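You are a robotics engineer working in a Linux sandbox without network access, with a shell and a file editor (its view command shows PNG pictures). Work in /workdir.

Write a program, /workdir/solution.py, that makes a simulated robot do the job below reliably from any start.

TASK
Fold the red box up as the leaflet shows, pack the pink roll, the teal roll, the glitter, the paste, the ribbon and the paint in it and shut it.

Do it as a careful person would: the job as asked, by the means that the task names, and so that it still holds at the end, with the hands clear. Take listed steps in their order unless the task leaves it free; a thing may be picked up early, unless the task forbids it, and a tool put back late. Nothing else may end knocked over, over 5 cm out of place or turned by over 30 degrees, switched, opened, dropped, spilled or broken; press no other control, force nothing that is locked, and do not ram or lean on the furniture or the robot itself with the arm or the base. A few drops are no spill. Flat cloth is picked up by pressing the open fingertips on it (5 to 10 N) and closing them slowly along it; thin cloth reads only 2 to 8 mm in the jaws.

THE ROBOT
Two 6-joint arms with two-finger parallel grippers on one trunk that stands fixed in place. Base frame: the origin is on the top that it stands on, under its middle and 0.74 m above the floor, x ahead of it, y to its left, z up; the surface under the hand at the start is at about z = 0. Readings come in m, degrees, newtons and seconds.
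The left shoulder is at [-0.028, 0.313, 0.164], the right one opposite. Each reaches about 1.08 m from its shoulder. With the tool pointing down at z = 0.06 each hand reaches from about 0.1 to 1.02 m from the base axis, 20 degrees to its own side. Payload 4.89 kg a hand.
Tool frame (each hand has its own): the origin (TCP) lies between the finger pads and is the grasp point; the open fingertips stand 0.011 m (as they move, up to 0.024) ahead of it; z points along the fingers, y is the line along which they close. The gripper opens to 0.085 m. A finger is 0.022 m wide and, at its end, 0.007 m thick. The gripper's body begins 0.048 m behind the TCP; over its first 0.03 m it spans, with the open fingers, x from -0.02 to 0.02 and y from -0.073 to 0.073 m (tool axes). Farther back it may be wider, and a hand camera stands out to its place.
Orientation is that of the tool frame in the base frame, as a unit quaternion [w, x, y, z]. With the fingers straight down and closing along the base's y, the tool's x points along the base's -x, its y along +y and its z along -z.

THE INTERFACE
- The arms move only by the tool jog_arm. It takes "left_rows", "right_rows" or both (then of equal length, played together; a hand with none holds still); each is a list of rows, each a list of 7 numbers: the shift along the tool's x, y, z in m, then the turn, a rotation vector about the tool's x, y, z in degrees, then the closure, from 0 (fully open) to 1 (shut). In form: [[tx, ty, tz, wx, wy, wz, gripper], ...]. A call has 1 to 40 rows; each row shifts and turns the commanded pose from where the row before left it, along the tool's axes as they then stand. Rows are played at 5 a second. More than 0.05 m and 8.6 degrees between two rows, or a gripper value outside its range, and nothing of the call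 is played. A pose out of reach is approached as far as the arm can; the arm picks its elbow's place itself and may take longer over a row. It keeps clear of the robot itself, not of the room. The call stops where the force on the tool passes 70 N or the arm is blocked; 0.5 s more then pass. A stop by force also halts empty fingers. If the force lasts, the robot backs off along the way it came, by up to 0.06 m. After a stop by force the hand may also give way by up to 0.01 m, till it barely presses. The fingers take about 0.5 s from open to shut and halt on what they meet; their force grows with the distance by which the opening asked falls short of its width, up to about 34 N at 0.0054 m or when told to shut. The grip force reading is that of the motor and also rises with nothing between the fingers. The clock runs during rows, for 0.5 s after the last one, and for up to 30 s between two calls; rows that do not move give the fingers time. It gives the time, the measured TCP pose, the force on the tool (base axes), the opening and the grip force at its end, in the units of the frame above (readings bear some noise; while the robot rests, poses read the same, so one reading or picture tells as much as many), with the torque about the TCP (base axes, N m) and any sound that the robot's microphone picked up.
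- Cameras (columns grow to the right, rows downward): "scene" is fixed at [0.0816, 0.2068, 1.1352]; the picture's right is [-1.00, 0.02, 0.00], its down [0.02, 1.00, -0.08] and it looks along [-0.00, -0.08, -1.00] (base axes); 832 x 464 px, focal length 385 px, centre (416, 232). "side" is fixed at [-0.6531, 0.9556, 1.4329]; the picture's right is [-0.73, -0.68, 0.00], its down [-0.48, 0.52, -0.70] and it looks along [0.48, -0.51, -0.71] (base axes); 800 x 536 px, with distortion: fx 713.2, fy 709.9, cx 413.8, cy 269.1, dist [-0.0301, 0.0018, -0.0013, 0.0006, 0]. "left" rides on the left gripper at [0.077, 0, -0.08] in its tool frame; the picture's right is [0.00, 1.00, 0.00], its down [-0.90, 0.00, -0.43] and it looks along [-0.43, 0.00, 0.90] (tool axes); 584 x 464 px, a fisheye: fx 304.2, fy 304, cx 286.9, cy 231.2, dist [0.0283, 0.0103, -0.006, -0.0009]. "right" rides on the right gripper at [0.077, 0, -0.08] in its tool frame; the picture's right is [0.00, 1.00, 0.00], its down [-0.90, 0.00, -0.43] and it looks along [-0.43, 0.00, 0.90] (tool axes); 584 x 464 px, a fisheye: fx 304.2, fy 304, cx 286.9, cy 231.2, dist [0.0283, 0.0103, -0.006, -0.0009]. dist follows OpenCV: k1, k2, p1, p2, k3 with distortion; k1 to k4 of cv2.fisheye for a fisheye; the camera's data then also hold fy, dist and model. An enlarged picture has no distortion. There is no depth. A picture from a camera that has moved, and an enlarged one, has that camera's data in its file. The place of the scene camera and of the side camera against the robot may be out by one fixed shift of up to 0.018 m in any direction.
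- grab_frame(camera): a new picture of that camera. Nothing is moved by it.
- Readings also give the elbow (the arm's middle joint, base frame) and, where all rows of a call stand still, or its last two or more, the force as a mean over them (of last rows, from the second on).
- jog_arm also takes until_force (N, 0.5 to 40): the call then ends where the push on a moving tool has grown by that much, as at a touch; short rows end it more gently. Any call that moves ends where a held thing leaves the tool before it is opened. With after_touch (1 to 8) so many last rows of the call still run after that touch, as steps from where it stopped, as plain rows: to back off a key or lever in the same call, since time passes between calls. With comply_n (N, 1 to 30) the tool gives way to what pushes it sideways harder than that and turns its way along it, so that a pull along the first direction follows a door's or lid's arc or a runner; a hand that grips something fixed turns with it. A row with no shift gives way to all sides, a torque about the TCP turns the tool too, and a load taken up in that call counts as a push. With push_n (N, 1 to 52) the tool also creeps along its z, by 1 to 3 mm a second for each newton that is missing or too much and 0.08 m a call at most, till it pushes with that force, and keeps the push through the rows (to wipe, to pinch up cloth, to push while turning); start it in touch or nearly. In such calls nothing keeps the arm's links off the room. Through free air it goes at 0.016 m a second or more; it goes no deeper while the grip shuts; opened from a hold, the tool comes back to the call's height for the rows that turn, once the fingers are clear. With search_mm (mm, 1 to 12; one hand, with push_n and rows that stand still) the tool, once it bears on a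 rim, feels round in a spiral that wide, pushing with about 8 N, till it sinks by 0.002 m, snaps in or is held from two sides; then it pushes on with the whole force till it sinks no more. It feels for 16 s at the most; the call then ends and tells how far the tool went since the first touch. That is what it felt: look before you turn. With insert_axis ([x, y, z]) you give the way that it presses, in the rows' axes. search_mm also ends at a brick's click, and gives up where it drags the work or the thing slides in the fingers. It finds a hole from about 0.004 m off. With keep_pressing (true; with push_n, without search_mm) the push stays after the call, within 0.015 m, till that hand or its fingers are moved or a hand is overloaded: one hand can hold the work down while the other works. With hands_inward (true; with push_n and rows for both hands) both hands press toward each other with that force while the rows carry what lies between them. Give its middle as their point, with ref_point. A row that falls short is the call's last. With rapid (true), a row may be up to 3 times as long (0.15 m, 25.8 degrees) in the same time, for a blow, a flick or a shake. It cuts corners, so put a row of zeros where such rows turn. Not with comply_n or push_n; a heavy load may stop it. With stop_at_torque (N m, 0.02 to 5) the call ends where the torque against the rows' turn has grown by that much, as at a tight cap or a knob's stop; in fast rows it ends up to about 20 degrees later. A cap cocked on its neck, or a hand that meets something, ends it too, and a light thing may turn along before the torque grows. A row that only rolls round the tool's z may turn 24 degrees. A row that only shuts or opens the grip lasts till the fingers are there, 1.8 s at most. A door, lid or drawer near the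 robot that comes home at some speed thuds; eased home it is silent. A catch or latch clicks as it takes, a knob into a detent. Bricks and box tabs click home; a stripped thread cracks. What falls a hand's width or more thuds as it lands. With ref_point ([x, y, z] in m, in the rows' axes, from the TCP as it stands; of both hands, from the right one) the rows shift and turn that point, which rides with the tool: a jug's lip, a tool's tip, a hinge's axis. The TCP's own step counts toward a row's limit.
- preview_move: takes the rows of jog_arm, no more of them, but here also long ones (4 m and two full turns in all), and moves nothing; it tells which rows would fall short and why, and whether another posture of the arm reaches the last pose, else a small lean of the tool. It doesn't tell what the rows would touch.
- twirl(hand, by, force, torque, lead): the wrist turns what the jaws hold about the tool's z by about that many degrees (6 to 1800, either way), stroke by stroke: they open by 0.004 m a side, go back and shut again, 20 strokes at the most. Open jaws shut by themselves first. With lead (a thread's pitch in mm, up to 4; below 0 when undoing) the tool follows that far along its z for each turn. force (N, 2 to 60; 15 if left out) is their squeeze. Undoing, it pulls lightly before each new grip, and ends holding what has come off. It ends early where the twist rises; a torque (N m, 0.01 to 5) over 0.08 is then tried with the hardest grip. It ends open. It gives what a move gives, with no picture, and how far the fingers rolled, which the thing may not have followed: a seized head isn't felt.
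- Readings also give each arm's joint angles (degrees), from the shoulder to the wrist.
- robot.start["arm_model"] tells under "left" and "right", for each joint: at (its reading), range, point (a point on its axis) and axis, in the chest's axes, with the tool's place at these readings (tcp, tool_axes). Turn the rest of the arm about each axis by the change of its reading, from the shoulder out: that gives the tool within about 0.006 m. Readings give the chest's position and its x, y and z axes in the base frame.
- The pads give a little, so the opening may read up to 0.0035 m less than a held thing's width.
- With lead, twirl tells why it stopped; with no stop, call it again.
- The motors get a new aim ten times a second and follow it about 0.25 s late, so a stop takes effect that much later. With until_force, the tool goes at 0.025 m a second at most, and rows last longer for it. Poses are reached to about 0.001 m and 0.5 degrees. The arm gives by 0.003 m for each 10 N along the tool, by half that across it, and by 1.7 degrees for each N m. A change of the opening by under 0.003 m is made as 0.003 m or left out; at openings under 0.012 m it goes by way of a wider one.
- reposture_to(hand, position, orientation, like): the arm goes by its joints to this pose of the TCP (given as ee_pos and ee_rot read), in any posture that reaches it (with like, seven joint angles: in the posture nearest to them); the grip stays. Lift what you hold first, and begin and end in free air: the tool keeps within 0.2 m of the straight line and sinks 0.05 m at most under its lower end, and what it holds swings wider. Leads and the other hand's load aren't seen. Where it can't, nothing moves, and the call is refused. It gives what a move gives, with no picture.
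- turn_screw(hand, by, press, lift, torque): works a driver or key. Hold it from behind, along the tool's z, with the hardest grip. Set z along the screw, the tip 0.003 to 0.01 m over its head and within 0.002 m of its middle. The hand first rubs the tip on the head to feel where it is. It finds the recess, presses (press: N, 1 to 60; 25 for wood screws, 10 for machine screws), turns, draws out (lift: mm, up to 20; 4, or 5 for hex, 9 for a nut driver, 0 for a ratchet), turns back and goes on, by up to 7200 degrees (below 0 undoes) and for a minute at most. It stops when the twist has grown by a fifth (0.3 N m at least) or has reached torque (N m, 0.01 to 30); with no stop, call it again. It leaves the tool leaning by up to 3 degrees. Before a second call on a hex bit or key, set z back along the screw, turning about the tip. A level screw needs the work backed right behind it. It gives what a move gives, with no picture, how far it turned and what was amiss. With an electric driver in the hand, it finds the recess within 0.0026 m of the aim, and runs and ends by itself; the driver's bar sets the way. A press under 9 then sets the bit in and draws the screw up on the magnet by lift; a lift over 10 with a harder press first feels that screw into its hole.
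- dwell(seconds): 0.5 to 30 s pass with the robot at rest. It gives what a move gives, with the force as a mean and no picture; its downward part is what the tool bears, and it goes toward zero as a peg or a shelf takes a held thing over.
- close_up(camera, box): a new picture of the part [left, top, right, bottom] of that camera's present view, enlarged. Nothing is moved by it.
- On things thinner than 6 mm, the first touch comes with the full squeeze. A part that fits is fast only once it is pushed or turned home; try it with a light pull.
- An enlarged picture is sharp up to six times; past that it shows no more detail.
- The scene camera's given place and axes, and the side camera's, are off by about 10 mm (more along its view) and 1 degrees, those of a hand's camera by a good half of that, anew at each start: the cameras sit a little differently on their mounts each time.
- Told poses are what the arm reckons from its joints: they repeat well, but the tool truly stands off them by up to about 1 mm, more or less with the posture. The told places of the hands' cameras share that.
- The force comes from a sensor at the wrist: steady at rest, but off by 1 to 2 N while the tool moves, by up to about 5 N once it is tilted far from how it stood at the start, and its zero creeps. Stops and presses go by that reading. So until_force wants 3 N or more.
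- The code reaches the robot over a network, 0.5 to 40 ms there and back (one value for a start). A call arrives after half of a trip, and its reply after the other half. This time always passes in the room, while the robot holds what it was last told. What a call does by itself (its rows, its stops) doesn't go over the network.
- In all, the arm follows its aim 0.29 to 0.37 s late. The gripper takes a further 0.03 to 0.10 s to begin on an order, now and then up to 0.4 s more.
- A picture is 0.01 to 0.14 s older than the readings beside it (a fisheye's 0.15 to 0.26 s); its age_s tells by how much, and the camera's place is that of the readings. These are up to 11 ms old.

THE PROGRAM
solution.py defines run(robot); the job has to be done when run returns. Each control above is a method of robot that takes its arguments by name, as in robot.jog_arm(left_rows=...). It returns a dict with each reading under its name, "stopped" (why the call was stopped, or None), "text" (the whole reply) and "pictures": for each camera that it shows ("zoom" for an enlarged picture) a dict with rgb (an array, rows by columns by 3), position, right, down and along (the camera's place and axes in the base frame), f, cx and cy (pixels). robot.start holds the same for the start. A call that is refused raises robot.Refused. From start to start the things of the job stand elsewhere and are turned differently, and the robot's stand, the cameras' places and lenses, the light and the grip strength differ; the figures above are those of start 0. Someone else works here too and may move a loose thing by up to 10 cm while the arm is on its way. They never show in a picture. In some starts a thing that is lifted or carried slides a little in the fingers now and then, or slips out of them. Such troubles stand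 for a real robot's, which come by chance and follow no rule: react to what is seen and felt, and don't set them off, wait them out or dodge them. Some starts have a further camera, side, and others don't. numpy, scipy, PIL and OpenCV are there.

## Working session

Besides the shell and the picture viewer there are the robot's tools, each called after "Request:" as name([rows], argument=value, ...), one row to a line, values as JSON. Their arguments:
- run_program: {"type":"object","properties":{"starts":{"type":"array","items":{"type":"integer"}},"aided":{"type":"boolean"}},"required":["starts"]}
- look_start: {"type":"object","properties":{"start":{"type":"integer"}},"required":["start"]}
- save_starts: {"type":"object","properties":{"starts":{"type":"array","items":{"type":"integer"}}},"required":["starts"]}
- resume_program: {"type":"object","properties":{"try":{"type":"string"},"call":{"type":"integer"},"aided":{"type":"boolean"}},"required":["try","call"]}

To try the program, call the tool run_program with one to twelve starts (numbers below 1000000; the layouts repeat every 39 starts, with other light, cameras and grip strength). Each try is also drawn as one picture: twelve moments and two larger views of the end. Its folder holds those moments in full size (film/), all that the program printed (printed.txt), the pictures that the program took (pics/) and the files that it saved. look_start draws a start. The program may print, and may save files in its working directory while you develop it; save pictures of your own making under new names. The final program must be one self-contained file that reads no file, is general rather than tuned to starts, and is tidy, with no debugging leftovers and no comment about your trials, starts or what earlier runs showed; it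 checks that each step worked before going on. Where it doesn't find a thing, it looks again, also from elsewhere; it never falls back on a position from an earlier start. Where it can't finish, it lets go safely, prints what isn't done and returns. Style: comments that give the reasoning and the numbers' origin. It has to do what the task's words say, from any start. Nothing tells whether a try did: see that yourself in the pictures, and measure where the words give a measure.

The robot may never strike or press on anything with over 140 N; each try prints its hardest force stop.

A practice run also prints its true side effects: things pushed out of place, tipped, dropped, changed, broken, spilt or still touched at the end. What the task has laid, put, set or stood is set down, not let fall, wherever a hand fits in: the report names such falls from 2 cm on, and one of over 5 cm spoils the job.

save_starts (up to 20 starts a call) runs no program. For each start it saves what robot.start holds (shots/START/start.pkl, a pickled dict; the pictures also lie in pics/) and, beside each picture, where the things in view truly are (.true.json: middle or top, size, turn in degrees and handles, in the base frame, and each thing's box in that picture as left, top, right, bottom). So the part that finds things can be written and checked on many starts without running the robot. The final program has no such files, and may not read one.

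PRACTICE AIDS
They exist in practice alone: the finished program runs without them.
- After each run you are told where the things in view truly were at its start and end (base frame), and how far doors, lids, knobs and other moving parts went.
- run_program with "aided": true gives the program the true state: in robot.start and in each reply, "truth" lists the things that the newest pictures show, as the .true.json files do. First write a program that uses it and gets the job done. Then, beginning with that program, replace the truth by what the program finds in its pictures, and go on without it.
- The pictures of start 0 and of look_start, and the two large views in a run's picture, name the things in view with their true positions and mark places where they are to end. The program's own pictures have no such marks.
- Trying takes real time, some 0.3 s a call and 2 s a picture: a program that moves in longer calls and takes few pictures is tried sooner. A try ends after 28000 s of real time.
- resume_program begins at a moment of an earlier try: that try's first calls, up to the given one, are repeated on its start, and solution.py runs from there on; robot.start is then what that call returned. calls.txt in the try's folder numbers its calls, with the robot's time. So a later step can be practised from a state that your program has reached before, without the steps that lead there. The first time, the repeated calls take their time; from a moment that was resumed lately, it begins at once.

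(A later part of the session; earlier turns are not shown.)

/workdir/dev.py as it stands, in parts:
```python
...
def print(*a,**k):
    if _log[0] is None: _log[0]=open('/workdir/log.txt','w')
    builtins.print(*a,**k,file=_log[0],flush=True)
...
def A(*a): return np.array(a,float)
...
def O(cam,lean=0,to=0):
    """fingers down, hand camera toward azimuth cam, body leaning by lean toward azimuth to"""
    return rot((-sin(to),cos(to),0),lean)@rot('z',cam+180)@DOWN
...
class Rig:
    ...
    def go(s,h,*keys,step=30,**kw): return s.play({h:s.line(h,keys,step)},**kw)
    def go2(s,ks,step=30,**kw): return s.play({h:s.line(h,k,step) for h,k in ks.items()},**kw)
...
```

```bash
cd /workdir; cut -c1-220 log.txt
```

```text
(50, -140) left [(22, 26, 330, 20, 'l table'), (22, 26, 240, 20, 'l table'), (22, 26, 210, -20, 'l table'), (22, 26, 180, -20, 'l table')]
(50, -140) right [(12, 20, 210, -40, 'r kn/post'), (8, 14, 240, -30, 'r body/post'), (2, 10, 30, 40, 'r q6'), (-1, 7, 330, -40, 'r w3/post')]
(50, -220) left [(30, 31, 330, 0, 'l table'), (30, 31, 240, 0, 'l table'), (30, 31, 210, 0, 'l table'), (30, 31, 180, 0, 'l table')]
(50, -220) right [(-3, 5, 240, -40, 'r el/wallR'), (-7, 1, 270, -40, 'r w3/post'), (-7, 1, 90, 40, 'r w3/post'), (-13, -5, 0, 40, 'r el/wallR')]
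(120, -140) left [(30, 31, 330, 0, 'l table'), (30, 31, 240, 0, 'l table'), (30, 31, 210, 0, 'l table'), (30, 31, 180, 0, 'l table')]
(120, -140) right [(18, 24, 240, -30, 'r table'), (18, 24, 210, -30, 'r table'), (17, 23, 270, -30, 'r w3/post'), (13, 21, 240, -40, 'r table')]
(120, -220) left [(30, 31, 330, 0, 'l table'), (30, 31, 240, 0, 'l table'), (30, 31, 210, 0, 'l table'), (30, 31, 180, 0, 'l table')]
(120, -220) right [(13, 21, 270, -40, 'r table'), (13, 21, 240, -40, 'r table'), (13, 21, 210, -40, 'r table'), (13, 21, 180, -40, 'r table')]
(190, -140) left [(30, 31, 330, 0, 'l table'), (30, 31, 270, 0, 'l table'), (30, 31, 240, 0, 'l table'), (30, 31, 210, 0, 'l table')]
(190, -140) right [(22, 26, 240, -20, 'r table'), (22, 26, 210, -20, 'r table'), (19, 23, 270, -20, 'r el/wallR'), (19, 23, 90, 20, 'r el/wallR')]
(190, -220) left [(30, 31, 330, 0, 'l table'), (30, 31, 240, 0, 'l table'), (30, 31, 210, 0, 'l table'), (30, 31, 180, 0, 'l table')]
(190, -220) right [(18, 24, 210, -30, 'r table'), (18, 24, 180, -30, 'r table'), (17, 23, 240, -30, 'r el/wallR'), (16, 22, 330, 30, 'r elbow')]
(30, -120) left [(22, 26, 330, 20, 'l table'), (22, 26, 150, -20, 'l table'), (22, 26, 120, -20, 'l table'), (22, 26, 90, -20, 'l table')]
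(30, -120) right [(-5, 1, 210, -30, 'r kn/post'), (-5, 1, 30, 30, 'r kn/post'), (-9, -1, 180, -40, 'r el/wallR'), (-9, -1, 0, 40, 'r el/wallR')]
(30, -240) left [(30, 31, 330, 0, 'l table'), (30, 31, 240, 0, 'l table'), (30, 31, 210, 0, 'l table'), (30, 31, 180, 0, 'l table')]
(30, -240) right [(-19, -11, 270, -40, 'r el/wallR'), (-19, -11, 90, 40, 'r el/wallR'), (-26, -18, 0, 40, 'r kn/own sh'), (-28, -20, 240, -40, 'r el/wallR')]
```

```bash
cd /workdir; cp solution.py old_sol_030.py; cat > solution.py <<'E'
import sys; sys.path.insert(0,'/workdir')
from steps import *
import time
def run(robot):
    g=Rig(robot); g.limit=-99; out=[]; t0=time.time()
    def shot(h):
        x=robot.grab_frame(camera=h); out.append((h,x['pictures'][h],x['truth']))
    g.go2({'right':[(A(420,-330,260),O(0),85)],'left':[(A(270,30,240),O(270),85),(None,),(None,)]}); shot('left')
    g.go('left',(A(170,-150,190),O(270)),(None,),(None,)); shot('left')
    g.go('left',(A(130,-200,100),O(240)),(None,),(None,)); shot('left')
    pickle.dump((robot.start,out),open('views.pkl','wb'))
    builtins.print('wall',t0,time.time()-t0,'robot',g.r['time'])
E
```

```text
(no output)
```

Request:
run_program(starts=[0,2,3,4,5,6,7,8,9,10,11,12], aided=true)

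```text
start 0: the program ran to its end; ended at 9 s after 6 calls; force stops 0; side effects: none; picture: runs/031_start0/film.png
truly, at the start (base frame, m): red box middle [0.173, 0.063, 0.002], turned -88.0 degrees; roll middle [0.048, -0.142, 0.017], turned -90.0 degrees; red box inside top [0.175, 0.063, 0.003], turned -88.0 degrees; roll middle [0.048, -0.218, 0.017], turned -90.0 degrees; glitter middle [0.12, -0.142, 0.018], turned -90.0 degrees; paste middle [0.12, -0.218, 0.018], turned -90.0 degrees; ribbon middle [0.192, -0.142, 0.017], turned -90.0 degrees; paint middle [0.192, -0.218, 0.017], turned -90.0 degrees; red box right lid wing middle [0.369, -0.03, 0.002], turned to 0.0 degrees (shut 90.0, open 0.0); crimper leaflet middle [0.634, -0.15, 0.633], turned -90.0 degrees; red box lid middle [0.362, 0.071, 0.002], turned to 0.0 degrees (shut 90.0, open 0.0); red box lid flap middle [0.449, 0.074, 0.002], turned to 0.0 degrees (shut 90.0, open 0.0); red box right back ear middle [0.274, -0.045, 0.002], turned to 0.0 degrees (shut 90.0, open 0.0); red box back wall middle [0.27, 0.067, 0.002], turned to -0.0 degrees (shut 90.0, open 0.0); red box left lid wing middle [0.361, 0.172, 0.002], turned to 0.0 degrees (shut 90.0, open 0.0); board of kit goods middle [0.12, -0.18, 0.004], turned -90.0 degrees
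truly, at the end (base frame, m): red box middle [0.173, 0.063, 0.002], turned -88.0 degrees; roll middle [0.048, -0.142, 0.017], turned -90.0 degrees; red box inside top [0.175, 0.063, 0.003], turned -88.0 degrees; roll middle [0.048, -0.218, 0.017], turned -90.0 degrees; glitter middle [0.12, -0.142, 0.018], turned -90.0 degrees; paste middle [0.12, -0.218, 0.018], turned -90.0 degrees; ribbon middle [0.192, -0.142, 0.017], turned -90.0 degrees; paint middle [0.192, -0.218, 0.017], turned -90.0 degrees; board of kit goods middle [0.12, -0.18, 0.004], turned -90.0 degrees; red box right side middle [0.178, -0.049, 0.002], turned to -0.0 degrees (shut 90.0, open 0.0); red box right front ear middle [0.08, -0.053, 0.002], turned to -0.0 degrees (shut 90.0, open 0.0); red box right back ear middle [0.274, -0.045, 0.002], turned to 0.0 degrees (shut 90.0, open 0.0); red box front wall middle [0.076, 0.058, 0.002], turned to -0.0 degrees (shut 90.0, open 0.0); red box wall top middle [0.047, 0.057, 0.002], turned to -0.0 degrees (shut 90.0, open 0.0); red box right lid wing middle [0.369, -0.03, 0.002], turned to 0.0 degrees (shut 90.0, open 0.0); red box back wall middle [0.27, 0.067, 0.002], turned to -0.0 degrees (shut 90.0, open 0.0)
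truly, parts that move: red box right lid wing turns from 90 (shut) to 0 (open) degrees: 0 at the start, 0 to 0 on the way, 0 at the end; red box lid turns from 90 (shut) to 0 (open) degrees: 0 at the start, 0 to 0 on the way, 0 at the end; red box lid flap turns from 90 (shut) to 0 (open) degrees: 0 at the start, 0 to 0 on the way, 0 at the end; red box right back ear turns from 90 (shut) to 0 (open) degrees: 0 at the start, 0 to 0 on the way, 0 at the end; red box back wall turns from 90 (shut) to 0 (open) degrees: -0 at the start, -0 to -0 on the way, -0 at the end; red box left lid wing turns from 90 (shut) to 0 (open) degrees: 0 at the start, 0 to 0 on the way, 0 at the end; red box right side turns from 90 (shut) to 0 (open) degrees: -0 at the start, -0 to -0 on the way, -0 at the end; red box left back ear turns from 90 (shut) to 0 (open) degrees: 0 at the start, 0 to 0 on the way, 0 at the end
wall 1798106284.65274 24.26885747909546 robot 9.0

start 2: the program ran to its end; ended at 9 s after 6 calls; force stops 0; side effects: none; picture: runs/031_start2/film.png
truly, at the start (base frame, m): red box middle [0.167, 0.075, 0.002], turned -98.0 degrees; roll middle [0.053, -0.163, 0.017], turned -77.0 degrees; red box inside top [0.169, 0.075, 0.003], turned -98.0 degrees; roll middle [0.069, -0.238, 0.017], turned -77.0 degrees; glitter middle [0.123, -0.148, 0.018], turned -77.0 degrees; paste middle [0.14, -0.222, 0.018], turned -77.0 degrees; ribbon middle [0.193, -0.132, 0.017], turned -77.0 degrees; paint middle [0.21, -0.206, 0.017], turned -77.0 degrees; crimper leaflet middle [0.634, -0.15, 0.633], turned -90.0 degrees; red box lid middle [0.355, 0.049, 0.002], turned to 0.0 degrees (shut 90.0, open 0.0); red box right lid wing middle [0.344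, -0.051, 0.002], turned to 0.0 degrees (shut 90.0, open 0.0); red box lid flap middle [0.441, 0.038, 0.002], turned to 0.0 degrees (shut 90.0, open 0.0); red box back wall middle [0.264, 0.062, 0.002], turned to -0.0 degrees (shut 90.0, open 0.0); red box right back ear middle [0.248, -0.049, 0.002], turned to 0.0 degrees (shut 90.0, open 0.0); red box left lid wing middle [0.371, 0.149, 0.002], turned to 0.0 degrees (shut 90.0, open 0.0); red box left back ear middle [0.278, 0.173, 0.002], turned to 0.0 degrees (shut 90.0, open 0.0)
truly, at the end (base frame, m): red box middle [0.167, 0.075, 0.002], turned -98.0 degrees; roll middle [0.053, -0.163, 0.017], turned -77.0 degrees; red box inside top [0.169, 0.075, 0.003], turned -98.0 degrees; roll middle [0.069, -0.238, 0.017], turned -77.0 degrees; glitter middle [0.123, -0.148, 0.018], turned -77.0 degrees; paste middle [0.14, -0.222, 0.018], turned -77.0 degrees; ribbon middle [0.193, -0.132, 0.017], turned -77.0 degrees; paint middle [0.21, -0.206, 0.017], turned -77.0 degrees; board of kit goods middle [0.131, -0.185, 0.004], turned -77.0 degrees; red box right side middle [0.152, -0.036, 0.002], turned to -0.0 degrees (shut 90.0, open 0.0); red box right back ear middle [0.248, -0.049, 0.002], turned to 0.0 degrees (shut 90.0, open 0.0); red box right front ear middle [0.056, -0.023, 0.002], turned to -0.0 degrees (shut 90.0, open 0.0); red box right lid wing middle [0.344, -0.051, 0.002], turned to 0.0 degrees (shut 90.0, open 0.0); red box back wall middle [0.264, 0.062, 0.002], turned to -0.0 degrees (shut 90.0, open 0.0); red box front wall middle [0.071, 0.088, 0.002], turned to -0.0 degrees (shut 90.0, open 0.0); red box wall top middle [0.042, 0.092, 0.002], turned to -0.0 degrees (shut 90.0, open 0.0)
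truly, parts that move: red box lid turns from 90 (shut) to 0 (open) degrees: 0 at the start, 0 to 0 on the way, 0 at the end; red box right lid wing turns from 90 (shut) to 0 (open) degrees: 0 at the start, 0 to 0 on the way, 0 at the end; red box lid flap turns from 90 (shut) to 0 (open) degrees: 0 at the start, 0 to 0 on the way, 0 at the end; red box back wall turns from 90 (shut) to 0 (open) degrees: -0 at the start, -0 to -0 on the way, -0 at the end; red box right back ear turns from 90 (shut) to 0 (open) degrees: 0 at the start, 0 to 0 on the way, 0 at the end; red box left lid wing turns from 90 (shut) to 0 (open) degrees: 0 at the start, 0 to 0 on the way, 0 at the end; red box left back ear turns from 90 (shut) to 0 (open) degrees: 0 at the start, 0 to 0 on the way, 0 at the end; red box right side turns from 90 (shut) to 0 (open) degrees: -0 at the start, -0 to -0 on the way, -0 at the end
wall 1798106283.3010473 25.407036781311035 robot 9.1

start 3: the program ran to its end; ended at 9 s after 6 calls; force stops 0; side effects: none; picture: runs/031_start3/film.png
truly, at the start (base frame, m): red box middle [0.184, 0.071, 0.002], turned -91.0 degrees; roll middle [0.048, -0.142, 0.017], turned -90.0 degrees; red box inside top [0.186, 0.071, 0.003], turned -91.0 degrees; roll middle [0.048, -0.218, 0.017], turned -90.0 degrees; glitter middle [0.12, -0.142, 0.018], turned -90.0 degrees; paste middle [0.12, -0.218, 0.018], turned -90.0 degrees; ribbon middle [0.192, -0.142, 0.017], turned -90.0 degrees; paint middle [0.192, -0.218, 0.017], turned -90.0 degrees; red box right lid wing middle [0.374, -0.034, 0.002], turned to 0.0 degrees (shut 90.0, open 0.0); red box lid middle [0.373, 0.067, 0.002], turned to 0.0 degrees (shut 90.0, open 0.0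); red box right back ear middle [0.278, -0.043, 0.002], turned to 0.0 degrees (shut 90.0, open 0.0); red box lid flap middle [0.46, 0.065, 0.002], turned to 0.0 degrees (shut 90.0, open 0.0); red box back wall middle [0.281, 0.069, 0.002], turned to -0.0 degrees (shut 90.0, open 0.0); crimper leaflet middle [0.634, -0.15, 0.633], turned -90.0 degrees; red box left lid wing middle [0.378, 0.168, 0.002], turned to 0.0 degrees (shut 90.0, open 0.0); red box right side middle [0.181, -0.041, 0.002], turned to -0.0 degrees (shut 90.0, open 0.0)
truly, at the end (base frame, m): red box middle [0.184, 0.071, 0.002], turned -91.0 degrees; roll middle [0.048, -0.142, 0.017], turned -90.0 degrees; red box inside top [0.186, 0.071, 0.003], turned -91.0 degrees; roll middle [0.048, -0.218, 0.017], turned -90.0 degrees; glitter middle [0.12, -0.142, 0.018], turned -90.0 degrees; paste middle [0.12, -0.218, 0.018], turned -90.0 degrees; ribbon middle [0.192, -0.142, 0.017], turned -90.0 degrees; paint middle [0.192, -0.218, 0.017], turned -90.0 degrees; board of kit goods middle [0.12, -0.18, 0.004], turned -90.0 degrees; red box right side middle [0.181, -0.041, 0.002], turned to -0.0 degrees (shut 90.0, open 0.0); red box right front ear middle [0.084, -0.038, 0.002], turned to -0.0 degrees (shut 90.0, open 0.0); red box right back ear middle [0.278, -0.043, 0.002], turned to 0.0 degrees (shut 90.0, open 0.0); red box front wall middle [0.087, 0.073, 0.002], turned to -0.0 degrees (shut 90.0, open 0.0); red box right lid wing middle [0.374, -0.034, 0.002], turned to 0.0 degrees (shut 90.0, open 0.0); red box wall top middle [0.058, 0.074, 0.002], turned to -0.0 degrees (shut 90.0, open 0.0); red box back wall middle [0.281, 0.069, 0.002], turned to -0.0 degrees (shut 90.0, open 0.0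)
truly, parts that move: red box right lid wing turns from 90 (shut) to 0 (open) degrees: 0 at the start, 0 to 0 on the way, 0 at the end; red box lid turns from 90 (shut) to 0 (open) degrees: 0 at the start, 0 to 0 on the way, 0 at the end; red box right back ear turns from 90 (shut) to 0 (open) degrees: 0 at the start, 0 to 0 on the way, 0 at the end; red box lid flap turns from 90 (shut) to 0 (open) degrees: 0 at the start, 0 to 0 on the way, 0 at the end; red box back wall turns from 90 (shut) to 0 (open) degrees: -0 at the start, -0 to -0 on the way, -0 at the end; red box left lid wing turns from 90 (shut) to 0 (open) degrees: 0 at the start, 0 to 0 on the way, 0 at the end; red box right side turns from 90 (shut) to 0 (open) degrees: -0 at the start, -0 to -0 on the way, -0 at the end; red box left back ear turns from 90 (shut) to 0 (open) degrees: 0 at the start, 0 to 0 on the way, 0 at the end
wall 1798106408.4305394 19.473413705825806 robot 8.9

start 4: the program ran to its end; ended at 9 s after 6 calls; force stops 0; side effects: none; picture: runs/031_start4/film.png
truly, at the start (base frame, m): red box middle [0.184, 0.1, 0.002], turned -97.0 degrees; roll middle [0.066, -0.142, 0.017], turned -88.0 degrees; red box inside top [0.185, 0.1, 0.003], turned -97.0 degrees; roll middle [0.068, -0.218, 0.017], turned -88.0 degrees; glitter middle [0.138, -0.14, 0.018], turned -88.0 degrees; paste middle [0.14, -0.216, 0.018], turned -88.0 degrees; ribbon middle [0.21, -0.138, 0.017], turned -88.0 degrees; paint middle [0.212, -0.214, 0.017], turned -88.0 degrees; red box right lid wing middle [0.361, -0.026, 0.002], turned to 0.0 degrees (shut 90.0, open 0.0); red box right back ear middle [0.265, -0.024, 0.002], turned to 0.0 degrees (shut 90.0,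 open 0.0); red box lid middle [0.371, 0.075, 0.002], turned to 0.0 degrees (shut 90.0, open 0.0); red box lid flap middle [0.458, 0.064, 0.002], turned to 0.0 degrees (shut 90.0, open 0.0); red box back wall middle [0.28, 0.087, 0.002], turned to -0.0 degrees (shut 90.0, open 0.0); red box right side middle [0.169, -0.012, 0.002], turned to -0.0 degrees (shut 90.0, open 0.0); red box left lid wing middle [0.388, 0.175, 0.002], turned to 0.0 degrees (shut 90.0, open 0.0); board of kit goods middle [0.139, -0.178, 0.004], turned -88.0 degrees
truly, at the end (base frame, m): red box middle [0.184, 0.1, 0.002], turned -97.0 degrees; roll middle [0.066, -0.142, 0.017], turned -88.0 degrees; red box inside top [0.185, 0.1, 0.003], turned -97.0 degrees; roll middle [0.068, -0.218, 0.017], turned -88.0 degrees; glitter middle [0.138, -0.14, 0.018], turned -88.0 degrees; paste middle [0.14, -0.216, 0.018], turned -88.0 degrees; ribbon middle [0.21, -0.138, 0.017], turned -88.0 degrees; paint middle [0.212, -0.214, 0.017], turned -88.0 degrees; board of kit goods middle [0.139, -0.178, 0.004], turned -88.0 degrees; red box right side middle [0.169, -0.012, 0.002], turned to -0.0 degrees (shut 90.0, open 0.0); red box right back ear middle [0.265, -0.024, 0.002], turned to 0.0 degrees (shut 90.0, open 0.0); red box right front ear middle [0.072, 0.001, 0.002], turned to -0.0 degrees (shut 90.0, open 0.0); red box right lid wing middle [0.361, -0.026, 0.002], turned to 0.0 degrees (shut 90.0, open 0.0); red box back wall middle [0.28, 0.087, 0.002], turned to -0.0 degrees (shut 90.0, open 0.0); red box front wall middle [0.087, 0.112, 0.002], turned to -0.0 degrees (shut 90.0, open 0.0); red box wall top middle [0.059, 0.116, 0.002], turned to -0.0 degrees (shut 90.0, open 0.0)
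truly, parts that move: red box right lid wing turns from 90 (shut) to 0 (open) degrees: 0 at the start, 0 to 0 on the way, 0 at the end; red box right back ear turns from 90 (shut) to 0 (open) degrees: 0 at the start, 0 to 0 on the way, 0 at the end; red box lid turns from 90 (shut) to 0 (open) degrees: 0 at the start, 0 to 0 on the way, 0 at the end; red box lid flap turns from 90 (shut) to 0 (open) degrees: 0 at the start, 0 to 0 on the way, 0 at the end; red box back wall turns from 90 (shut) to 0 (open) degrees: -0 at the start, -0 to -0 on the way, -0 at the end; red box right side turns from 90 (shut) to 0 (open) degrees: -0 at the start, -0 to -0 on the way, -0 at the end; red box left lid wing turns from 90 (shut) to 0 (open) degrees: 0 at the start, 0 to 0 on the way, 0 at the end; red box left back ear turns from 90 (shut) to 0 (open) degrees: 0 at the start, 0 to 0 on the way, 0 at the end
wall 1798106337.146824 23.111037015914917 robot 9.2

start 5: the program ran to its end; ended at 9 s after 6 calls; force stops 0; side effects: none; picture: runs/031_start5/film.png
truly, at the start (base frame, m): red box middle [0.142, 0.084, 0.002], turned -91.0 degrees; roll middle [0.048, -0.142, 0.017], turned -90.0 degrees; red box inside top [0.144, 0.084, 0.003], turned -91.0 degrees; roll middle [0.048, -0.218, 0.017], turned -90.0 degrees; glitter middle [0.12, -0.142, 0.018], turned -90.0 degrees; paste middle [0.12, -0.218, 0.018], turned -90.0 degrees; ribbon middle [0.192, -0.142, 0.017], turned -90.0 degrees; paint middle [0.192, -0.218, 0.017], turned -90.0 degrees; red box right lid wing middle [0.333, -0.02, 0.002], turned to 0.0 degrees (shut 90.0, open 0.0); red box lid flap middle [0.419, 0.08, 0.002], turned to 0.0 degrees (shut 90.0, open 0.0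); red box lid middle [0.332, 0.081, 0.002], turned to 0.0 degrees (shut 90.0, open 0.0); red box right back ear middle [0.238, -0.029, 0.002], turned to 0.0 degrees (shut 90.0, open 0.0); red box back wall middle [0.24, 0.083, 0.002], turned to -0.0 degrees (shut 90.0, open 0.0); red box left lid wing middle [0.336, 0.183, 0.002], turned to 0.0 degrees (shut 90.0, open 0.0); crimper leaflet middle [0.634, -0.15, 0.633], turned -90.0 degrees; red box right side middle [0.141, -0.028, 0.002], turned to -0.0 degrees (shut 90.0, open 0.0)
truly, at the end (base frame, m): red box middle [0.142, 0.084, 0.002], turned -91.0 degrees; roll middle [0.048, -0.142, 0.017], turned -90.0 degrees; red box inside top [0.144, 0.084, 0.003], turned -91.0 degrees; roll middle [0.048, -0.218, 0.017], turned -90.0 degrees; glitter middle [0.12, -0.142, 0.018], turned -90.0 degrees; paste middle [0.12, -0.218, 0.018], turned -90.0 degrees; ribbon middle [0.192, -0.142, 0.017], turned -90.0 degrees; paint middle [0.192, -0.218, 0.017], turned -90.0 degrees; board of kit goods middle [0.12, -0.18, 0.004], turned -90.0 degrees; red box right side middle [0.141, -0.028, 0.002], turned to -0.0 degrees (shut 90.0, open 0.0); red box right back ear middle [0.238, -0.029, 0.002], turned to 0.0 degrees (shut 90.0, open 0.0); red box right front ear middle [0.043, -0.027, 0.002], turned to -0.0 degrees (shut 90.0, open 0.0); red box right lid wing middle [0.333, -0.02, 0.002], turned to 0.0 degrees (shut 90.0, open 0.0); red box back wall middle [0.24, 0.083, 0.002], turned to -0.0 degrees (shut 90.0, open 0.0); red box front wall middle [0.045, 0.085, 0.002], turned to -0.0 degrees (shut 90.0, open 0.0); red box wall top middle [0.016, 0.085, 0.002], turned to -0.0 degrees (shut 90.0, open 0.0)
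truly, parts that move: red box right lid wing turns from 90 (shut) to 0 (open) degrees: 0 at the start, 0 to 0 on the way, 0 at the end; red box lid flap turns from 90 (shut) to 0 (open) degrees: 0 at the start, 0 to 0 on the way, 0 at the end; red box lid turns from 90 (shut) to 0 (open) degrees: 0 at the start, 0 to 0 on the way, 0 at the end; red box right back ear turns from 90 (shut) to 0 (open) degrees: 0 at the start, 0 to 0 on the way, 0 at the end; red box back wall turns from 90 (shut) to 0 (open) degrees: -0 at the start, -0 to -0 on the way, -0 at the end; red box left lid wing turns from 90 (shut) to 0 (open) degrees: 0 at the start, 0 to 0 on the way, 0 at the end; red box right side turns from 90 (shut) to 0 (open) degrees: -0 at the start, -0 to -0 on the way, -0 at the end; red box left back ear turns from 90 (shut) to 0 (open) degrees: 0 at the start, 0 to 0 on the way, 0 at the end
wall 1798106404.8547766 19.056336641311646 robot 9.1

start 6: the program ran to its end; ended at 9 s after 6 calls; force stops 0; side effects: none; picture: runs/031_start6/film.png
truly, at the start (base frame, m): red box middle [0.185, 0.076, 0.002], turned -95.0 degrees; roll middle [0.062, -0.141, 0.017], turned -92.0 degrees; red box inside top [0.187, 0.076, 0.003], turned -95.0 degrees; roll middle [0.059, -0.217, 0.017], turned -92.0 degrees; glitter middle [0.134, -0.143, 0.018], turned -92.0 degrees; paste middle [0.131, -0.219, 0.018], turned -92.0 degrees; ribbon middle [0.206, -0.146, 0.017], turned -92.0 degrees; paint middle [0.203, -0.222, 0.017], turned -92.0 degrees; red box right lid wing middle [0.367, -0.043, 0.002], turned to 0.0 degrees (shut 90.0, open 0.0); red box lid flap middle [0.46, 0.05, 0.002], turned to 0.0 degrees (shut 90.0, open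 0.0); red box lid middle [0.373, 0.058, 0.002], turned to 0.0 degrees (shut 90.0, open 0.0); red box right back ear middle [0.271, -0.044, 0.002], turned to 0.0 degrees (shut 90.0, open 0.0); red box back wall middle [0.282, 0.067, 0.002], turned to -0.0 degrees (shut 90.0, open 0.0); red box left lid wing middle [0.386, 0.159, 0.002], turned to 0.0 degrees (shut 90.0, open 0.0); red box right side middle [0.174, -0.036, 0.002], turned to -0.0 degrees (shut 90.0, open 0.0)
truly, at the end (base frame, m): red box middle [0.185, 0.076, 0.002], turned -95.0 degrees; roll middle [0.062, -0.141, 0.017], turned -92.0 degrees; red box inside top [0.187, 0.076, 0.003], turned -95.0 degrees; roll middle [0.059, -0.217, 0.017], turned -92.0 degrees; glitter middle [0.134, -0.143, 0.018], turned -92.0 degrees; paste middle [0.131, -0.219, 0.018], turned -92.0 degrees; ribbon middle [0.206, -0.146, 0.017], turned -92.0 degrees; paint middle [0.203, -0.222, 0.017], turned -92.0 degrees; board of kit goods middle [0.132, -0.181, 0.004], turned -92.0 degrees; red box right side middle [0.174, -0.036, 0.002], turned to -0.0 degrees (shut 90.0, open 0.0); red box right front ear middle [0.077, -0.026, 0.002], turned to -0.0 degrees (shut 90.0, open 0.0); red box right back ear middle [0.271, -0.044, 0.002], turned to 0.0 degrees (shut 90.0, open 0.0); red box right lid wing middle [0.367, -0.043, 0.002], turned to 0.0 degrees (shut 90.0, open 0.0); red box front wall middle [0.088, 0.085, 0.002], turned to -0.0 degrees (shut 90.0, open 0.0); red box back wall middle [0.282, 0.067, 0.002], turned to -0.0 degrees (shut 90.0, open 0.0); red box wall top middle [0.059, 0.088, 0.002], turned to -0.0 degrees (shut 90.0, open 0.0)
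truly, parts that move: red box right lid wing turns from 90 (shut) to 0 (open) degrees: 0 at the start, 0 to 0 on the way, 0 at the end; red box lid flap turns from 90 (shut) to 0 (open) degrees: 0 at the start, 0 to 0 on the way, 0 at the end; red box lid turns from 90 (shut) to 0 (open) degrees: 0 at the start, 0 to 0 on the way, 0 at the end; red box right back ear turns from 90 (shut) to 0 (open) degrees: 0 at the start, 0 to 0 on the way, 0 at the end; red box back wall turns from 90 (shut) to 0 (open) degrees: -0 at the start, -0 to -0 on the way, -0 at the end; red box left lid wing turns from 90 (shut) to 0 (open) degrees: 0 at the start, 0 to 0 on the way, 0 at the end; red box right side turns from 90 (shut) to 0 (open) degrees: -0 at the start, -0 to -0 on the way, -0 at the end; red box left back ear turns from 90 (shut) to 0 (open) degrees: 0 at the start, 0 to 0 on the way, 0 at the end
wall 1798106343.789787 25.97895908355713 robot 8.9

start 7: the program ran to its end; ended at 9 s after 6 calls; force stops 0; side effects: none; picture: runs/031_start7/film.png
truly, at the start (base frame, m): red box middle [0.168, 0.102, 0.002], turned -95.0 degrees; roll middle [0.08, -0.139, 0.017], turned -96.0 degrees; red box inside top [0.169, 0.102, 0.003], turned -95.0 degrees; roll middle [0.072, -0.215, 0.017], turned -96.0 degrees; glitter middle [0.152, -0.146, 0.018], turned -96.0 degrees; paste middle [0.144, -0.222, 0.018], turned -96.0 degrees; ribbon middle [0.223, -0.154, 0.017], turned -96.0 degrees; paint middle [0.216, -0.229, 0.017], turned -96.0 degrees; crimper leaflet middle [0.634, -0.15, 0.633], turned -90.0 degrees; red box right lid wing middle [0.35, -0.017, 0.002], turned to 0.0 degrees (shut 90.0, open 0.0); red box lid middle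 [0.356, 0.084, 0.002], turned to 0.0 degrees (shut 90.0, open 0.0); red box right back ear middle [0.254, -0.019, 0.002], turned to 0.0 degrees (shut 90.0, open 0.0); red box lid flap middle [0.443, 0.076, 0.002], turned to 0.0 degrees (shut 90.0, open 0.0); board of kit goods middle [0.148, -0.184, 0.004], turned -96.0 degrees; red box back wall middle [0.265, 0.093, 0.002], turned to -0.0 degrees (shut 90.0, open 0.0)
truly, at the end (base frame, m): red box middle [0.168, 0.102, 0.002], turned -95.0 degrees; roll middle [0.08, -0.139, 0.017], turned -96.0 degrees; red box inside top [0.169, 0.102, 0.003], turned -95.0 degrees; roll middle [0.072, -0.215, 0.017], turned -96.0 degrees; glitter middle [0.152, -0.146, 0.018], turned -96.0 degrees; paste middle [0.144, -0.222, 0.018], turned -96.0 degrees; ribbon middle [0.223, -0.154, 0.017], turned -96.0 degrees; paint middle [0.216, -0.229, 0.017], turned -96.0 degrees; board of kit goods middle [0.148, -0.184, 0.004], turned -96.0 degrees; red box right side middle [0.157, -0.01, 0.002], turned to -0.0 degrees (shut 90.0, open 0.0); red box right back ear middle [0.254, -0.019, 0.002], turned to 0.0 degrees (shut 90.0, open 0.0); red box right front ear middle [0.06, 0.0, 0.002], turned to -0.0 degrees (shut 90.0, open 0.0); red box right lid wing middle [0.35, -0.017, 0.002], turned to 0.0 degrees (shut 90.0, open 0.0); red box back wall middle [0.265, 0.093, 0.002], turned to -0.0 degrees (shut 90.0, open 0.0); red box front wall middle [0.071, 0.111, 0.002], turned to -0.0 degrees (shut 90.0, open 0.0); red box wall top middle [0.042, 0.114, 0.002], turned to -0.0 degrees (shut 90.0, open 0.0)
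truly, parts that move: red box right lid wing turns from 90 (shut) to 0 (open) degrees: 0 at the start, 0 to 0 on the way, 0 at the end; red box lid turns from 90 (shut) to 0 (open) degrees: 0 at the start, 0 to 0 on the way, 0 at the end; red box right back ear turns from 90 (shut) to 0 (open) degrees: 0 at the start, 0 to 0 on the way, 0 at the end; red box lid flap turns from 90 (shut) to 0 (open) degrees: 0 at the start, 0 to 0 on the way, 0 at the end; red box back wall turns from 90 (shut) to 0 (open) degrees: -0 at the start, -0 to -0 on the way, -0 at the end; red box right side turns from 90 (shut) to 0 (open) degrees: -0 at the start, -0 to -0 on the way, -0 at the end; red box left back ear turns from 90 (shut) to 0 (open) degrees: 0 at the start, 0 to 0 on the way, 0 at the end; red box left lid wing turns from 90 (shut) to 0 (open) degrees: 0 at the start, 0 to 0 on the way, 0 at the end
wall 1798106399.4560196 20.427659034729004 robot 9.0

start 8: the program ran to its end; ended at 9 s after 6 calls; force stops 0; side effects: none; picture: runs/031_start8/film.png
truly, at the start (base frame, m): red box middle [0.183, 0.095, 0.002], turned -92.0 degrees; roll middle [0.07, -0.147, 0.017], turned -86.0 degrees; red box inside top [0.185, 0.095, 0.003], turned -92.0 degrees; roll middle [0.076, -0.222, 0.017], turned -86.0 degrees; glitter middle [0.142, -0.141, 0.018], turned -86.0 degrees; paste middle [0.148, -0.217, 0.018], turned -86.0 degrees; ribbon middle [0.214, -0.136, 0.017], turned -86.0 degrees; paint middle [0.22, -0.212, 0.017], turned -86.0 degrees; red box right lid wing middle [0.371, -0.013, 0.002], turned to 0.0 degrees (shut 90.0, open 0.0); red box lid middle [0.372, 0.088, 0.002], turned to 0.0 degrees (shut 90.0, open 0.0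); red box lid flap middle [0.459, 0.084, 0.002], turned to 0.0 degrees (shut 90.0, open 0.0); red box right back ear middle [0.275, -0.021, 0.002], turned to 0.0 degrees (shut 90.0, open 0.0); red box back wall middle [0.28, 0.091, 0.002], turned to -0.0 degrees (shut 90.0, open 0.0); red box left lid wing middle [0.379, 0.189, 0.002], turned to 0.0 degrees (shut 90.0, open 0.0); crimper leaflet middle [0.634, -0.15, 0.633], turned -90.0 degrees; red box right side middle [0.179, -0.017, 0.002], turned to -0.0 degrees (shut 90.0, open 0.0)
truly, at the end (base frame, m): red box middle [0.183, 0.095, 0.002], turned -92.0 degrees; roll middle [0.07, -0.147, 0.017], turned -86.0 degrees; red box inside top [0.185, 0.095, 0.003], turned -92.0 degrees; roll middle [0.076, -0.222, 0.017], turned -86.0 degrees; glitter middle [0.142, -0.141, 0.018], turned -86.0 degrees; paste middle [0.148, -0.217, 0.018], turned -86.0 degrees; ribbon middle [0.214, -0.136, 0.017], turned -86.0 degrees; paint middle [0.22, -0.212, 0.017], turned -86.0 degrees; board of kit goods middle [0.145, -0.179, 0.004], turned -86.0 degrees; red box right side middle [0.179, -0.017, 0.002], turned to -0.0 degrees (shut 90.0, open 0.0); red box right front ear middle [0.081, -0.013, 0.002], turned to -0.0 degrees (shut 90.0, open 0.0); red box right back ear middle [0.275, -0.021, 0.002], turned to 0.0 degrees (shut 90.0, open 0.0); red box right lid wing middle [0.371, -0.013, 0.002], turned to 0.0 degrees (shut 90.0, open 0.0); red box front wall middle [0.086, 0.099, 0.002], turned to -0.0 degrees (shut 90.0, open 0.0); red box wall top middle [0.057, 0.1, 0.002], turned to -0.0 degrees (shut 90.0, open 0.0); red box back wall middle [0.28, 0.091, 0.002], turned to -0.0 degrees (shut 90.0, open 0.0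)
truly, parts that move: red box right lid wing turns from 90 (shut) to 0 (open) degrees: 0 at the start, 0 to 0 on the way, 0 at the end; red box lid turns from 90 (shut) to 0 (open) degrees: 0 at the start, 0 to 0 on the way, 0 at the end; red box lid flap turns from 90 (shut) to 0 (open) degrees: 0 at the start, 0 to 0 on the way, 0 at the end; red box right back ear turns from 90 (shut) to 0 (open) degrees: 0 at the start, 0 to 0 on the way, 0 at the end; red box back wall turns from 90 (shut) to 0 (open) degrees: -0 at the start, -0 to -0 on the way, -0 at the end; red box left lid wing turns from 90 (shut) to 0 (open) degrees: 0 at the start, 0 to 0 on the way, 0 at the end; red box right side turns from 90 (shut) to 0 (open) degrees: -0 at the start, -0 to -0 on the way, -0 at the end; red box left back ear turns from 90 (shut) to 0 (open) degrees: 0 at the start, 0 to 0 on the way, 0 at the end
wall 1798106340.1936188 24.616735219955444 robot 9.1

start 9: the program ran to its end; ended at 9 s after 6 calls; force stops 0; side effects: none; picture: runs/031_start9/film.png
truly, at the start (base frame, m): red box middle [0.18, 0.064, 0.002], turned -90.0 degrees; roll middle [0.077, -0.133, 0.017], turned -99.0 degrees; red box inside top [0.181, 0.064, 0.003], turned -90.0 degrees; roll middle [0.066, -0.209, 0.017], turned -99.0 degrees; glitter middle [0.149, -0.144, 0.018], turned -99.0 degrees; paste middle [0.137, -0.219, 0.018], turned -99.0 degrees; ribbon middle [0.22, -0.155, 0.017], turned -99.0 degrees; paint middle [0.208, -0.23, 0.017], turned -99.0 degrees; crimper leaflet middle [0.634, -0.15, 0.633], turned -90.0 degrees; red box right lid wing middle [0.371, -0.039, 0.002], turned to 0.0 degrees (shut 90.0, open 0.0); red box right back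 ear middle [0.276, -0.049, 0.002], turned to 0.0 degrees (shut 90.0, open 0.0); red box lid middle [0.369, 0.063, 0.002], turned to 0.0 degrees (shut 90.0, open 0.0); red box lid flap middle [0.456, 0.062, 0.002], turned to 0.0 degrees (shut 90.0, open 0.0); board of kit goods middle [0.143, -0.182, 0.004], turned -99.0 degrees; red box back wall middle [0.277, 0.063, 0.002], turned to -0.0 degrees (shut 90.0, open 0.0); red box right side middle [0.179, -0.048, 0.002], turned to -0.0 degrees (shut 90.0, open 0.0)
truly, at the end (base frame, m): red box middle [0.18, 0.064, 0.002], turned -90.0 degrees; roll middle [0.077, -0.133, 0.017], turned -99.0 degrees; red box inside top [0.181, 0.064, 0.003], turned -90.0 degrees; roll middle [0.066, -0.209, 0.017], turned -99.0 degrees; glitter middle [0.149, -0.144, 0.018], turned -99.0 degrees; paste middle [0.137, -0.219, 0.018], turned -99.0 degrees; ribbon middle [0.22, -0.155, 0.017], turned -99.0 degrees; paint middle [0.208, -0.23, 0.017], turned -99.0 degrees; board of kit goods middle [0.143, -0.182, 0.004], turned -99.0 degrees; red box right side middle [0.179, -0.048, 0.002], turned to -0.0 degrees (shut 90.0, open 0.0); red box right front ear middle [0.081, -0.048, 0.002], turned to -0.0 degrees (shut 90.0, open 0.0); red box right back ear middle [0.276, -0.049, 0.002], turned to 0.0 degrees (shut 90.0, open 0.0); red box front wall middle [0.082, 0.064, 0.002], turned to -0.0 degrees (shut 90.0, open 0.0); red box right lid wing middle [0.371, -0.039, 0.002], turned to 0.0 degrees (shut 90.0, open 0.0); red box wall top middle [0.053, 0.065, 0.002], turned to -0.0 degrees (shut 90.0, open 0.0); red box back wall middle [0.277, 0.063, 0.002], turned to -0.0 degrees (shut 90.0, open 0.0)
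truly, parts that move: red box right lid wing turns from 90 (shut) to 0 (open) degrees: 0 at the start, 0 to 0 on the way, 0 at the end; red box right back ear turns from 90 (shut) to 0 (open) degrees: 0 at the start, 0 to 0 on the way, 0 at the end; red box lid turns from 90 (shut) to 0 (open) degrees: 0 at the start, 0 to 0 on the way, 0 at the end; red box lid flap turns from 90 (shut) to 0 (open) degrees: 0 at the start, 0 to 0 on the way, 0 at the end; red box back wall turns from 90 (shut) to 0 (open) degrees: -0 at the start, -0 to -0 on the way, -0 at the end; red box right side turns from 90 (shut) to 0 (open) degrees: -0 at the start, -0 to -0 on the way, -0 at the end; red box left back ear turns from 90 (shut) to 0 (open) degrees: 0 at the start, 0 to 0 on the way, 0 at the end; red box left lid wing turns from 90 (shut) to 0 (open) degrees: 0 at the start, 0 to 0 on the way, 0 at the end
wall 1798106283.0505366 25.30064868927002 robot 9.1

start 10: the program ran to its end; ended at 9 s after 6 calls; force stops 0; side effects: none; picture: runs/031_start10/film.png
truly, at the start (base frame, m): red box middle [0.167, 0.087, 0.002], turned -111.0 degrees; roll middle [0.079, -0.134, 0.017], turned -95.0 degrees; red box inside top [0.168, 0.086, 0.003], turned -111.0 degrees; roll middle [0.072, -0.21, 0.017], turned -95.0 degrees; glitter middle [0.151, -0.141, 0.018], turned -95.0 degrees; paste middle [0.144, -0.216, 0.018], turned -95.0 degrees; ribbon middle [0.222, -0.148, 0.017], turned -95.0 degrees; paint middle [0.215, -0.223, 0.017], turned -95.0 degrees; red box lid flap middle [0.425, -0.012, 0.002], turned to 0.0 degrees (shut 90.0, open 0.0); red box lid middle [0.344, 0.02, 0.002], turned to 0.0 degrees (shut 90.0, open 0.0); red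 box right lid wing middle [0.311, -0.076, 0.002], turned to 0.0 degrees (shut 90.0, open 0.0); red box left lid wing middle [0.383, 0.113, 0.002], turned to 0.0 degrees (shut 90.0, open 0.0); red box back wall middle [0.258, 0.052, 0.002], turned to -0.0 degrees (shut 90.0, open 0.0); red box right back ear middle [0.217, -0.052, 0.002], turned to 0.0 degrees (shut 90.0, open 0.0); red box left back ear middle [0.297, 0.157, 0.002], turned to 0.0 degrees (shut 90.0, open 0.0); crimper leaflet middle [0.634, -0.15, 0.633], turned -90.0 degrees
truly, at the end (base frame, m): red box middle [0.167, 0.087, 0.002], turned -111.0 degrees; roll middle [0.079, -0.134, 0.017], turned -95.0 degrees; red box inside top [0.168, 0.086, 0.003], turned -111.0 degrees; roll middle [0.072, -0.21, 0.017], turned -95.0 degrees; glitter middle [0.151, -0.141, 0.018], turned -95.0 degrees; paste middle [0.144, -0.216, 0.018], turned -95.0 degrees; ribbon middle [0.222, -0.148, 0.017], turned -95.0 degrees; paint middle [0.215, -0.223, 0.017], turned -95.0 degrees; board of kit goods middle [0.147, -0.179, 0.004], turned -95.0 degrees; red box right back ear middle [0.217, -0.052, 0.002], turned to 0.0 degrees (shut 90.0, open 0.0); red box right side middle [0.127, -0.018, 0.002], turned to -0.0 degrees (shut 90.0, open 0.0); red box right lid wing middle [0.311, -0.076, 0.002], turned to 0.0 degrees (shut 90.0, open 0.0); red box right front ear middle [0.036, 0.017, 0.002], turned to -0.0 degrees (shut 90.0, open 0.0); red box back wall middle [0.258, 0.052, 0.002], turned to -0.0 degrees (shut 90.0, open 0.0); red box lid middle [0.344, 0.02, 0.002], turned to 0.0 degrees (shut 90.0, open 0.0); red box front wall middle [0.076, 0.121, 0.002], turned to -0.0 degrees (shut 90.0, open 0.0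)
truly, parts that move: red box lid flap turns from 90 (shut) to 0 (open) degrees: 0 at the start, 0 to 0 on the way, 0 at the end; red box lid turns from 90 (shut) to 0 (open) degrees: 0 at the start, 0 to 0 on the way, 0 at the end; red box right lid wing turns from 90 (shut) to 0 (open) degrees: 0 at the start, 0 to 0 on the way, 0 at the end; red box left lid wing turns from 90 (shut) to 0 (open) degrees: 0 at the start, 0 to 0 on the way, 0 at the end; red box back wall turns from 90 (shut) to 0 (open) degrees: -0 at the start, -0 to -0 on the way, -0 at the end; red box right back ear turns from 90 (shut) to 0 (open) degrees: 0 at the start, 0 to 0 on the way, 0 at the end; red box left back ear turns from 90 (shut) to 0 (open) degrees: 0 at the start, 0 to 0 on the way, 0 at the end; red box right side turns from 90 (shut) to 0 (open) degrees: -0 at the start, -0 to -0 on the way, -0 at the end
wall 1798106277.544081 26.617345094680786 robot 9.1

start 11: the program ran to its end; ended at 9 s after 6 calls; force stops 0; side effects: none; picture: runs/031_start11/film.png
truly, at the start (base frame, m): red box middle [0.144, 0.075, 0.002], turned -84.0 degrees; roll middle [0.063, -0.135, 0.017], turned -98.0 degrees; red box inside top [0.146, 0.075, 0.003], turned -84.0 degrees; roll middle [0.052, -0.21, 0.017], turned -98.0 degrees; glitter middle [0.135, -0.146, 0.018], turned -98.0 degrees; paste middle [0.124, -0.221, 0.018], turned -98.0 degrees; ribbon middle [0.206, -0.156, 0.017], turned -98.0 degrees; paint middle [0.195, -0.231, 0.017], turned -98.0 degrees; crimper leaflet middle [0.634, -0.15, 0.633], turned -90.0 degrees; red box right lid wing middle [0.346, -0.004, 0.002], turned to 0.0 degrees (shut 90.0, open 0.0); red box lid flap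 middle [0.419, 0.106, 0.002], turned to 0.0 degrees (shut 90.0, open 0.0); red box lid middle [0.332, 0.096, 0.002], turned to 0.0 degrees (shut 90.0, open 0.0); red box right back ear middle [0.253, -0.026, 0.002], turned to 0.0 degrees (shut 90.0, open 0.0); board of kit goods middle [0.129, -0.183, 0.004], turned -98.0 degrees; red box back wall middle [0.241, 0.086, 0.002], turned to -0.0 degrees (shut 90.0, open 0.0); red box left lid wing middle [0.324, 0.197, 0.002], turned to 0.0 degrees (shut 90.0, open 0.0)
truly, at the end (base frame, m): red box middle [0.144, 0.075, 0.002], turned -84.0 degrees; roll middle [0.063, -0.135, 0.017], turned -98.0 degrees; red box inside top [0.146, 0.075, 0.003], turned -84.0 degrees; roll middle [0.052, -0.21, 0.017], turned -98.0 degrees; glitter middle [0.135, -0.146, 0.018], turned -98.0 degrees; paste middle [0.124, -0.221, 0.018], turned -98.0 degrees; ribbon middle [0.206, -0.156, 0.017], turned -98.0 degrees; paint middle [0.195, -0.231, 0.017], turned -98.0 degrees; board of kit goods middle [0.129, -0.183, 0.004], turned -98.0 degrees; red box right side middle [0.156, -0.036, 0.002], turned to -0.0 degrees (shut 90.0, open 0.0); red box right front ear middle [0.06, -0.047, 0.002], turned to -0.0 degrees (shut 90.0, open 0.0); red box right back ear middle [0.253, -0.026, 0.002], turned to 0.0 degrees (shut 90.0, open 0.0); red box right lid wing middle [0.346, -0.004, 0.002], turned to 0.0 degrees (shut 90.0, open 0.0); red box front wall middle [0.047, 0.064, 0.002], turned to -0.0 degrees (shut 90.0, open 0.0); red box wall top middle [0.019, 0.061, 0.002], turned to -0.0 degrees (shut 90.0, open 0.0); red box back wall middle [0.241, 0.086, 0.002], turned to -0.0 degrees (shut 90.0, open 0.0)
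truly, parts that move: red box right lid wing turns from 90 (shut) to 0 (open) degrees: 0 at the start, 0 to 0 on the way, 0 at the end; red box lid flap turns from 90 (shut) to 0 (open) degrees: 0 at the start, 0 to 0 on the way, 0 at the end; red box lid turns from 90 (shut) to 0 (open) degrees: 0 at the start, 0 to 0 on the way, 0 at the end; red box right back ear turns from 90 (shut) to 0 (open) degrees: 0 at the start, 0 to 0 on the way, 0 at the end; red box back wall turns from 90 (shut) to 0 (open) degrees: -0 at the start, -0 to -0 on the way, -0 at the end; red box left lid wing turns from 90 (shut) to 0 (open) degrees: 0 at the start, 0 to 0 on the way, 0 at the end; red box right side turns from 90 (shut) to 0 (open) degrees: -0 at the start, -0 to -0 on the way, -0 at the end; red box left back ear turns from 90 (shut) to 0 (open) degrees: 0 at the start, 0 to 0 on the way, 0 at the end
wall 1798106339.981212 25.08645987510681 robot 9.1

start 12: the program ran to its end; ended at 9 s after 6 calls; force stops 0; side effects: none; picture: runs/031_start12/film.png
truly, at the start (base frame, m): red box middle [0.188, 0.1, 0.002], turned -97.0 degrees; roll middle [0.07, -0.141, 0.017], turned -97.0 degrees; red box inside top [0.19, 0.1, 0.003], turned -97.0 degrees; roll middle [0.061, -0.216, 0.017], turned -97.0 degrees; glitter middle [0.141, -0.149, 0.018], turned -97.0 degrees; paste middle [0.133, -0.224, 0.018], turned -97.0 degrees; ribbon middle [0.213, -0.157, 0.017], turned -97.0 degrees; paint middle [0.204, -0.233, 0.017], turned -97.0 degrees; red box right lid wing middle [0.367, -0.025, 0.002], turned to 0.0 degrees (shut 90.0, open 0.0); red box lid middle [0.376, 0.076, 0.002], turned to 0.0 degrees (shut 90.0, open 0.0); red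 box lid flap middle [0.463, 0.065, 0.002], turned to 0.0 degrees (shut 90.0, open 0.0); red box right back ear middle [0.27, -0.023, 0.002], turned to 0.0 degrees (shut 90.0, open 0.0); red box back wall middle [0.285, 0.088, 0.002], turned to -0.0 degrees (shut 90.0, open 0.0); red box left lid wing middle [0.392, 0.176, 0.002], turned to 0.0 degrees (shut 90.0, open 0.0); red box right side middle [0.174, -0.011, 0.002], turned to -0.0 degrees (shut 90.0, open 0.0); red box left back ear middle [0.298, 0.199, 0.002], turned to 0.0 degrees (shut 90.0, open 0.0)
truly, at the end (base frame, m): red box middle [0.188, 0.1, 0.002], turned -97.0 degrees; roll middle [0.07, -0.141, 0.017], turned -97.0 degrees; red box inside top [0.19, 0.1, 0.003], turned -97.0 degrees; roll middle [0.061, -0.216, 0.017], turned -97.0 degrees; glitter middle [0.141, -0.149, 0.018], turned -97.0 degrees; paste middle [0.133, -0.224, 0.018], turned -97.0 degrees; ribbon middle [0.213, -0.157, 0.017], turned -97.0 degrees; paint middle [0.204, -0.233, 0.017], turned -97.0 degrees; board of kit goods middle [0.137, -0.187, 0.004], turned -97.0 degrees; red box right side middle [0.174, -0.011, 0.002], turned to -0.0 degrees (shut 90.0, open 0.0); red box right back ear middle [0.27, -0.023, 0.002], turned to 0.0 degrees (shut 90.0, open 0.0); red box right front ear middle [0.078, 0.001, 0.002], turned to -0.0 degrees (shut 90.0, open 0.0); red box right lid wing middle [0.367, -0.025, 0.002], turned to 0.0 degrees (shut 90.0, open 0.0); red box back wall middle [0.285, 0.088, 0.002], turned to -0.0 degrees (shut 90.0, open 0.0); red box front wall middle [0.092, 0.112, 0.002], turned to -0.0 degrees (shut 90.0, open 0.0); red box wall top middle [0.063, 0.116, 0.002], turned to -0.0 degrees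 (shut 90.0, open 0.0)
truly, parts that move: red box right lid wing turns from 90 (shut) to 0 (open) degrees: 0 at the start, 0 to 0 on the way, 0 at the end; red box lid turns from 90 (shut) to 0 (open) degrees: 0 at the start, 0 to 0 on the way, 0 at the end; red box lid flap turns from 90 (shut) to 0 (open) degrees: 0 at the start, 0 to 0 on the way, 0 at the end; red box right back ear turns from 90 (shut) to 0 (open) degrees: 0 at the start, 0 to 0 on the way, 0 at the end; red box back wall turns from 90 (shut) to 0 (open) degrees: -0 at the start, -0 to -0 on the way, -0 at the end; red box left lid wing turns from 90 (shut) to 0 (open) degrees: 0 at the start, 0 to 0 on the way, 0 at the end; red box right side turns from 90 (shut) to 0 (open) degrees: -0 at the start, -0 to -0 on the way, -0 at the end; red box left back ear turns from 90 (shut) to 0 (open) degrees: 0 at the start, 0 to 0 on the way, 0 at the end
wall 1798106409.059639 18.93982744216919 robot 9.0
```

```bash
cd /workdir; cat runs/0{31,32,33,34,35,36,37,38,39,40,41,42}_*/printed.txt
```

```text
wall 1798106284.65274 24.26885747909546 robot 9.0
wall 1798106277.544081 26.617345094680786 robot 9.1
wall 1798106339.981212 25.08645987510681 robot 9.1
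wall 1798106409.059639 18.93982744216919 robot 9.0
wall 1798106283.3010473 25.407036781311035 robot 9.1
wall 1798106408.4305394 19.473413705825806 robot 8.9
wall 1798106337.146824 23.111037015914917 robot 9.2
wall 1798106404.8547766 19.056336641311646 robot 9.1
wall 1798106343.789787 25.97895908355713 robot 8.9
wall 1798106399.4560196 20.427659034729004 robot 9.0
wall 1798106340.1936188 24.616735219955444 robot 9.1
wall 1798106283.0505366 25.30064868927002 robot 9.1cat: 'runs/032_*/printed.txt': No such file or directory
cat: 'runs/033_*/printed.txt': No such file or directory
cat: 'runs/034_*/printed.txt': No such file or directory
cat: 'runs/035_*/printed.txt': No such file or directory
cat: 'runs/036_*/printed.txt': No such file or directory
cat: 'runs/037_*/printed.txt': No such file or directory
cat: 'runs/038_*/printed.txt': No such file or directory
cat: 'runs/039_*/printed.txt': No such file or directory
cat: 'runs/040_*/printed.txt': No such file or directory
cat: 'runs/041_*/printed.txt': No such file or directory
cat: 'runs/042_*/printed.txt': No such file or directory
```

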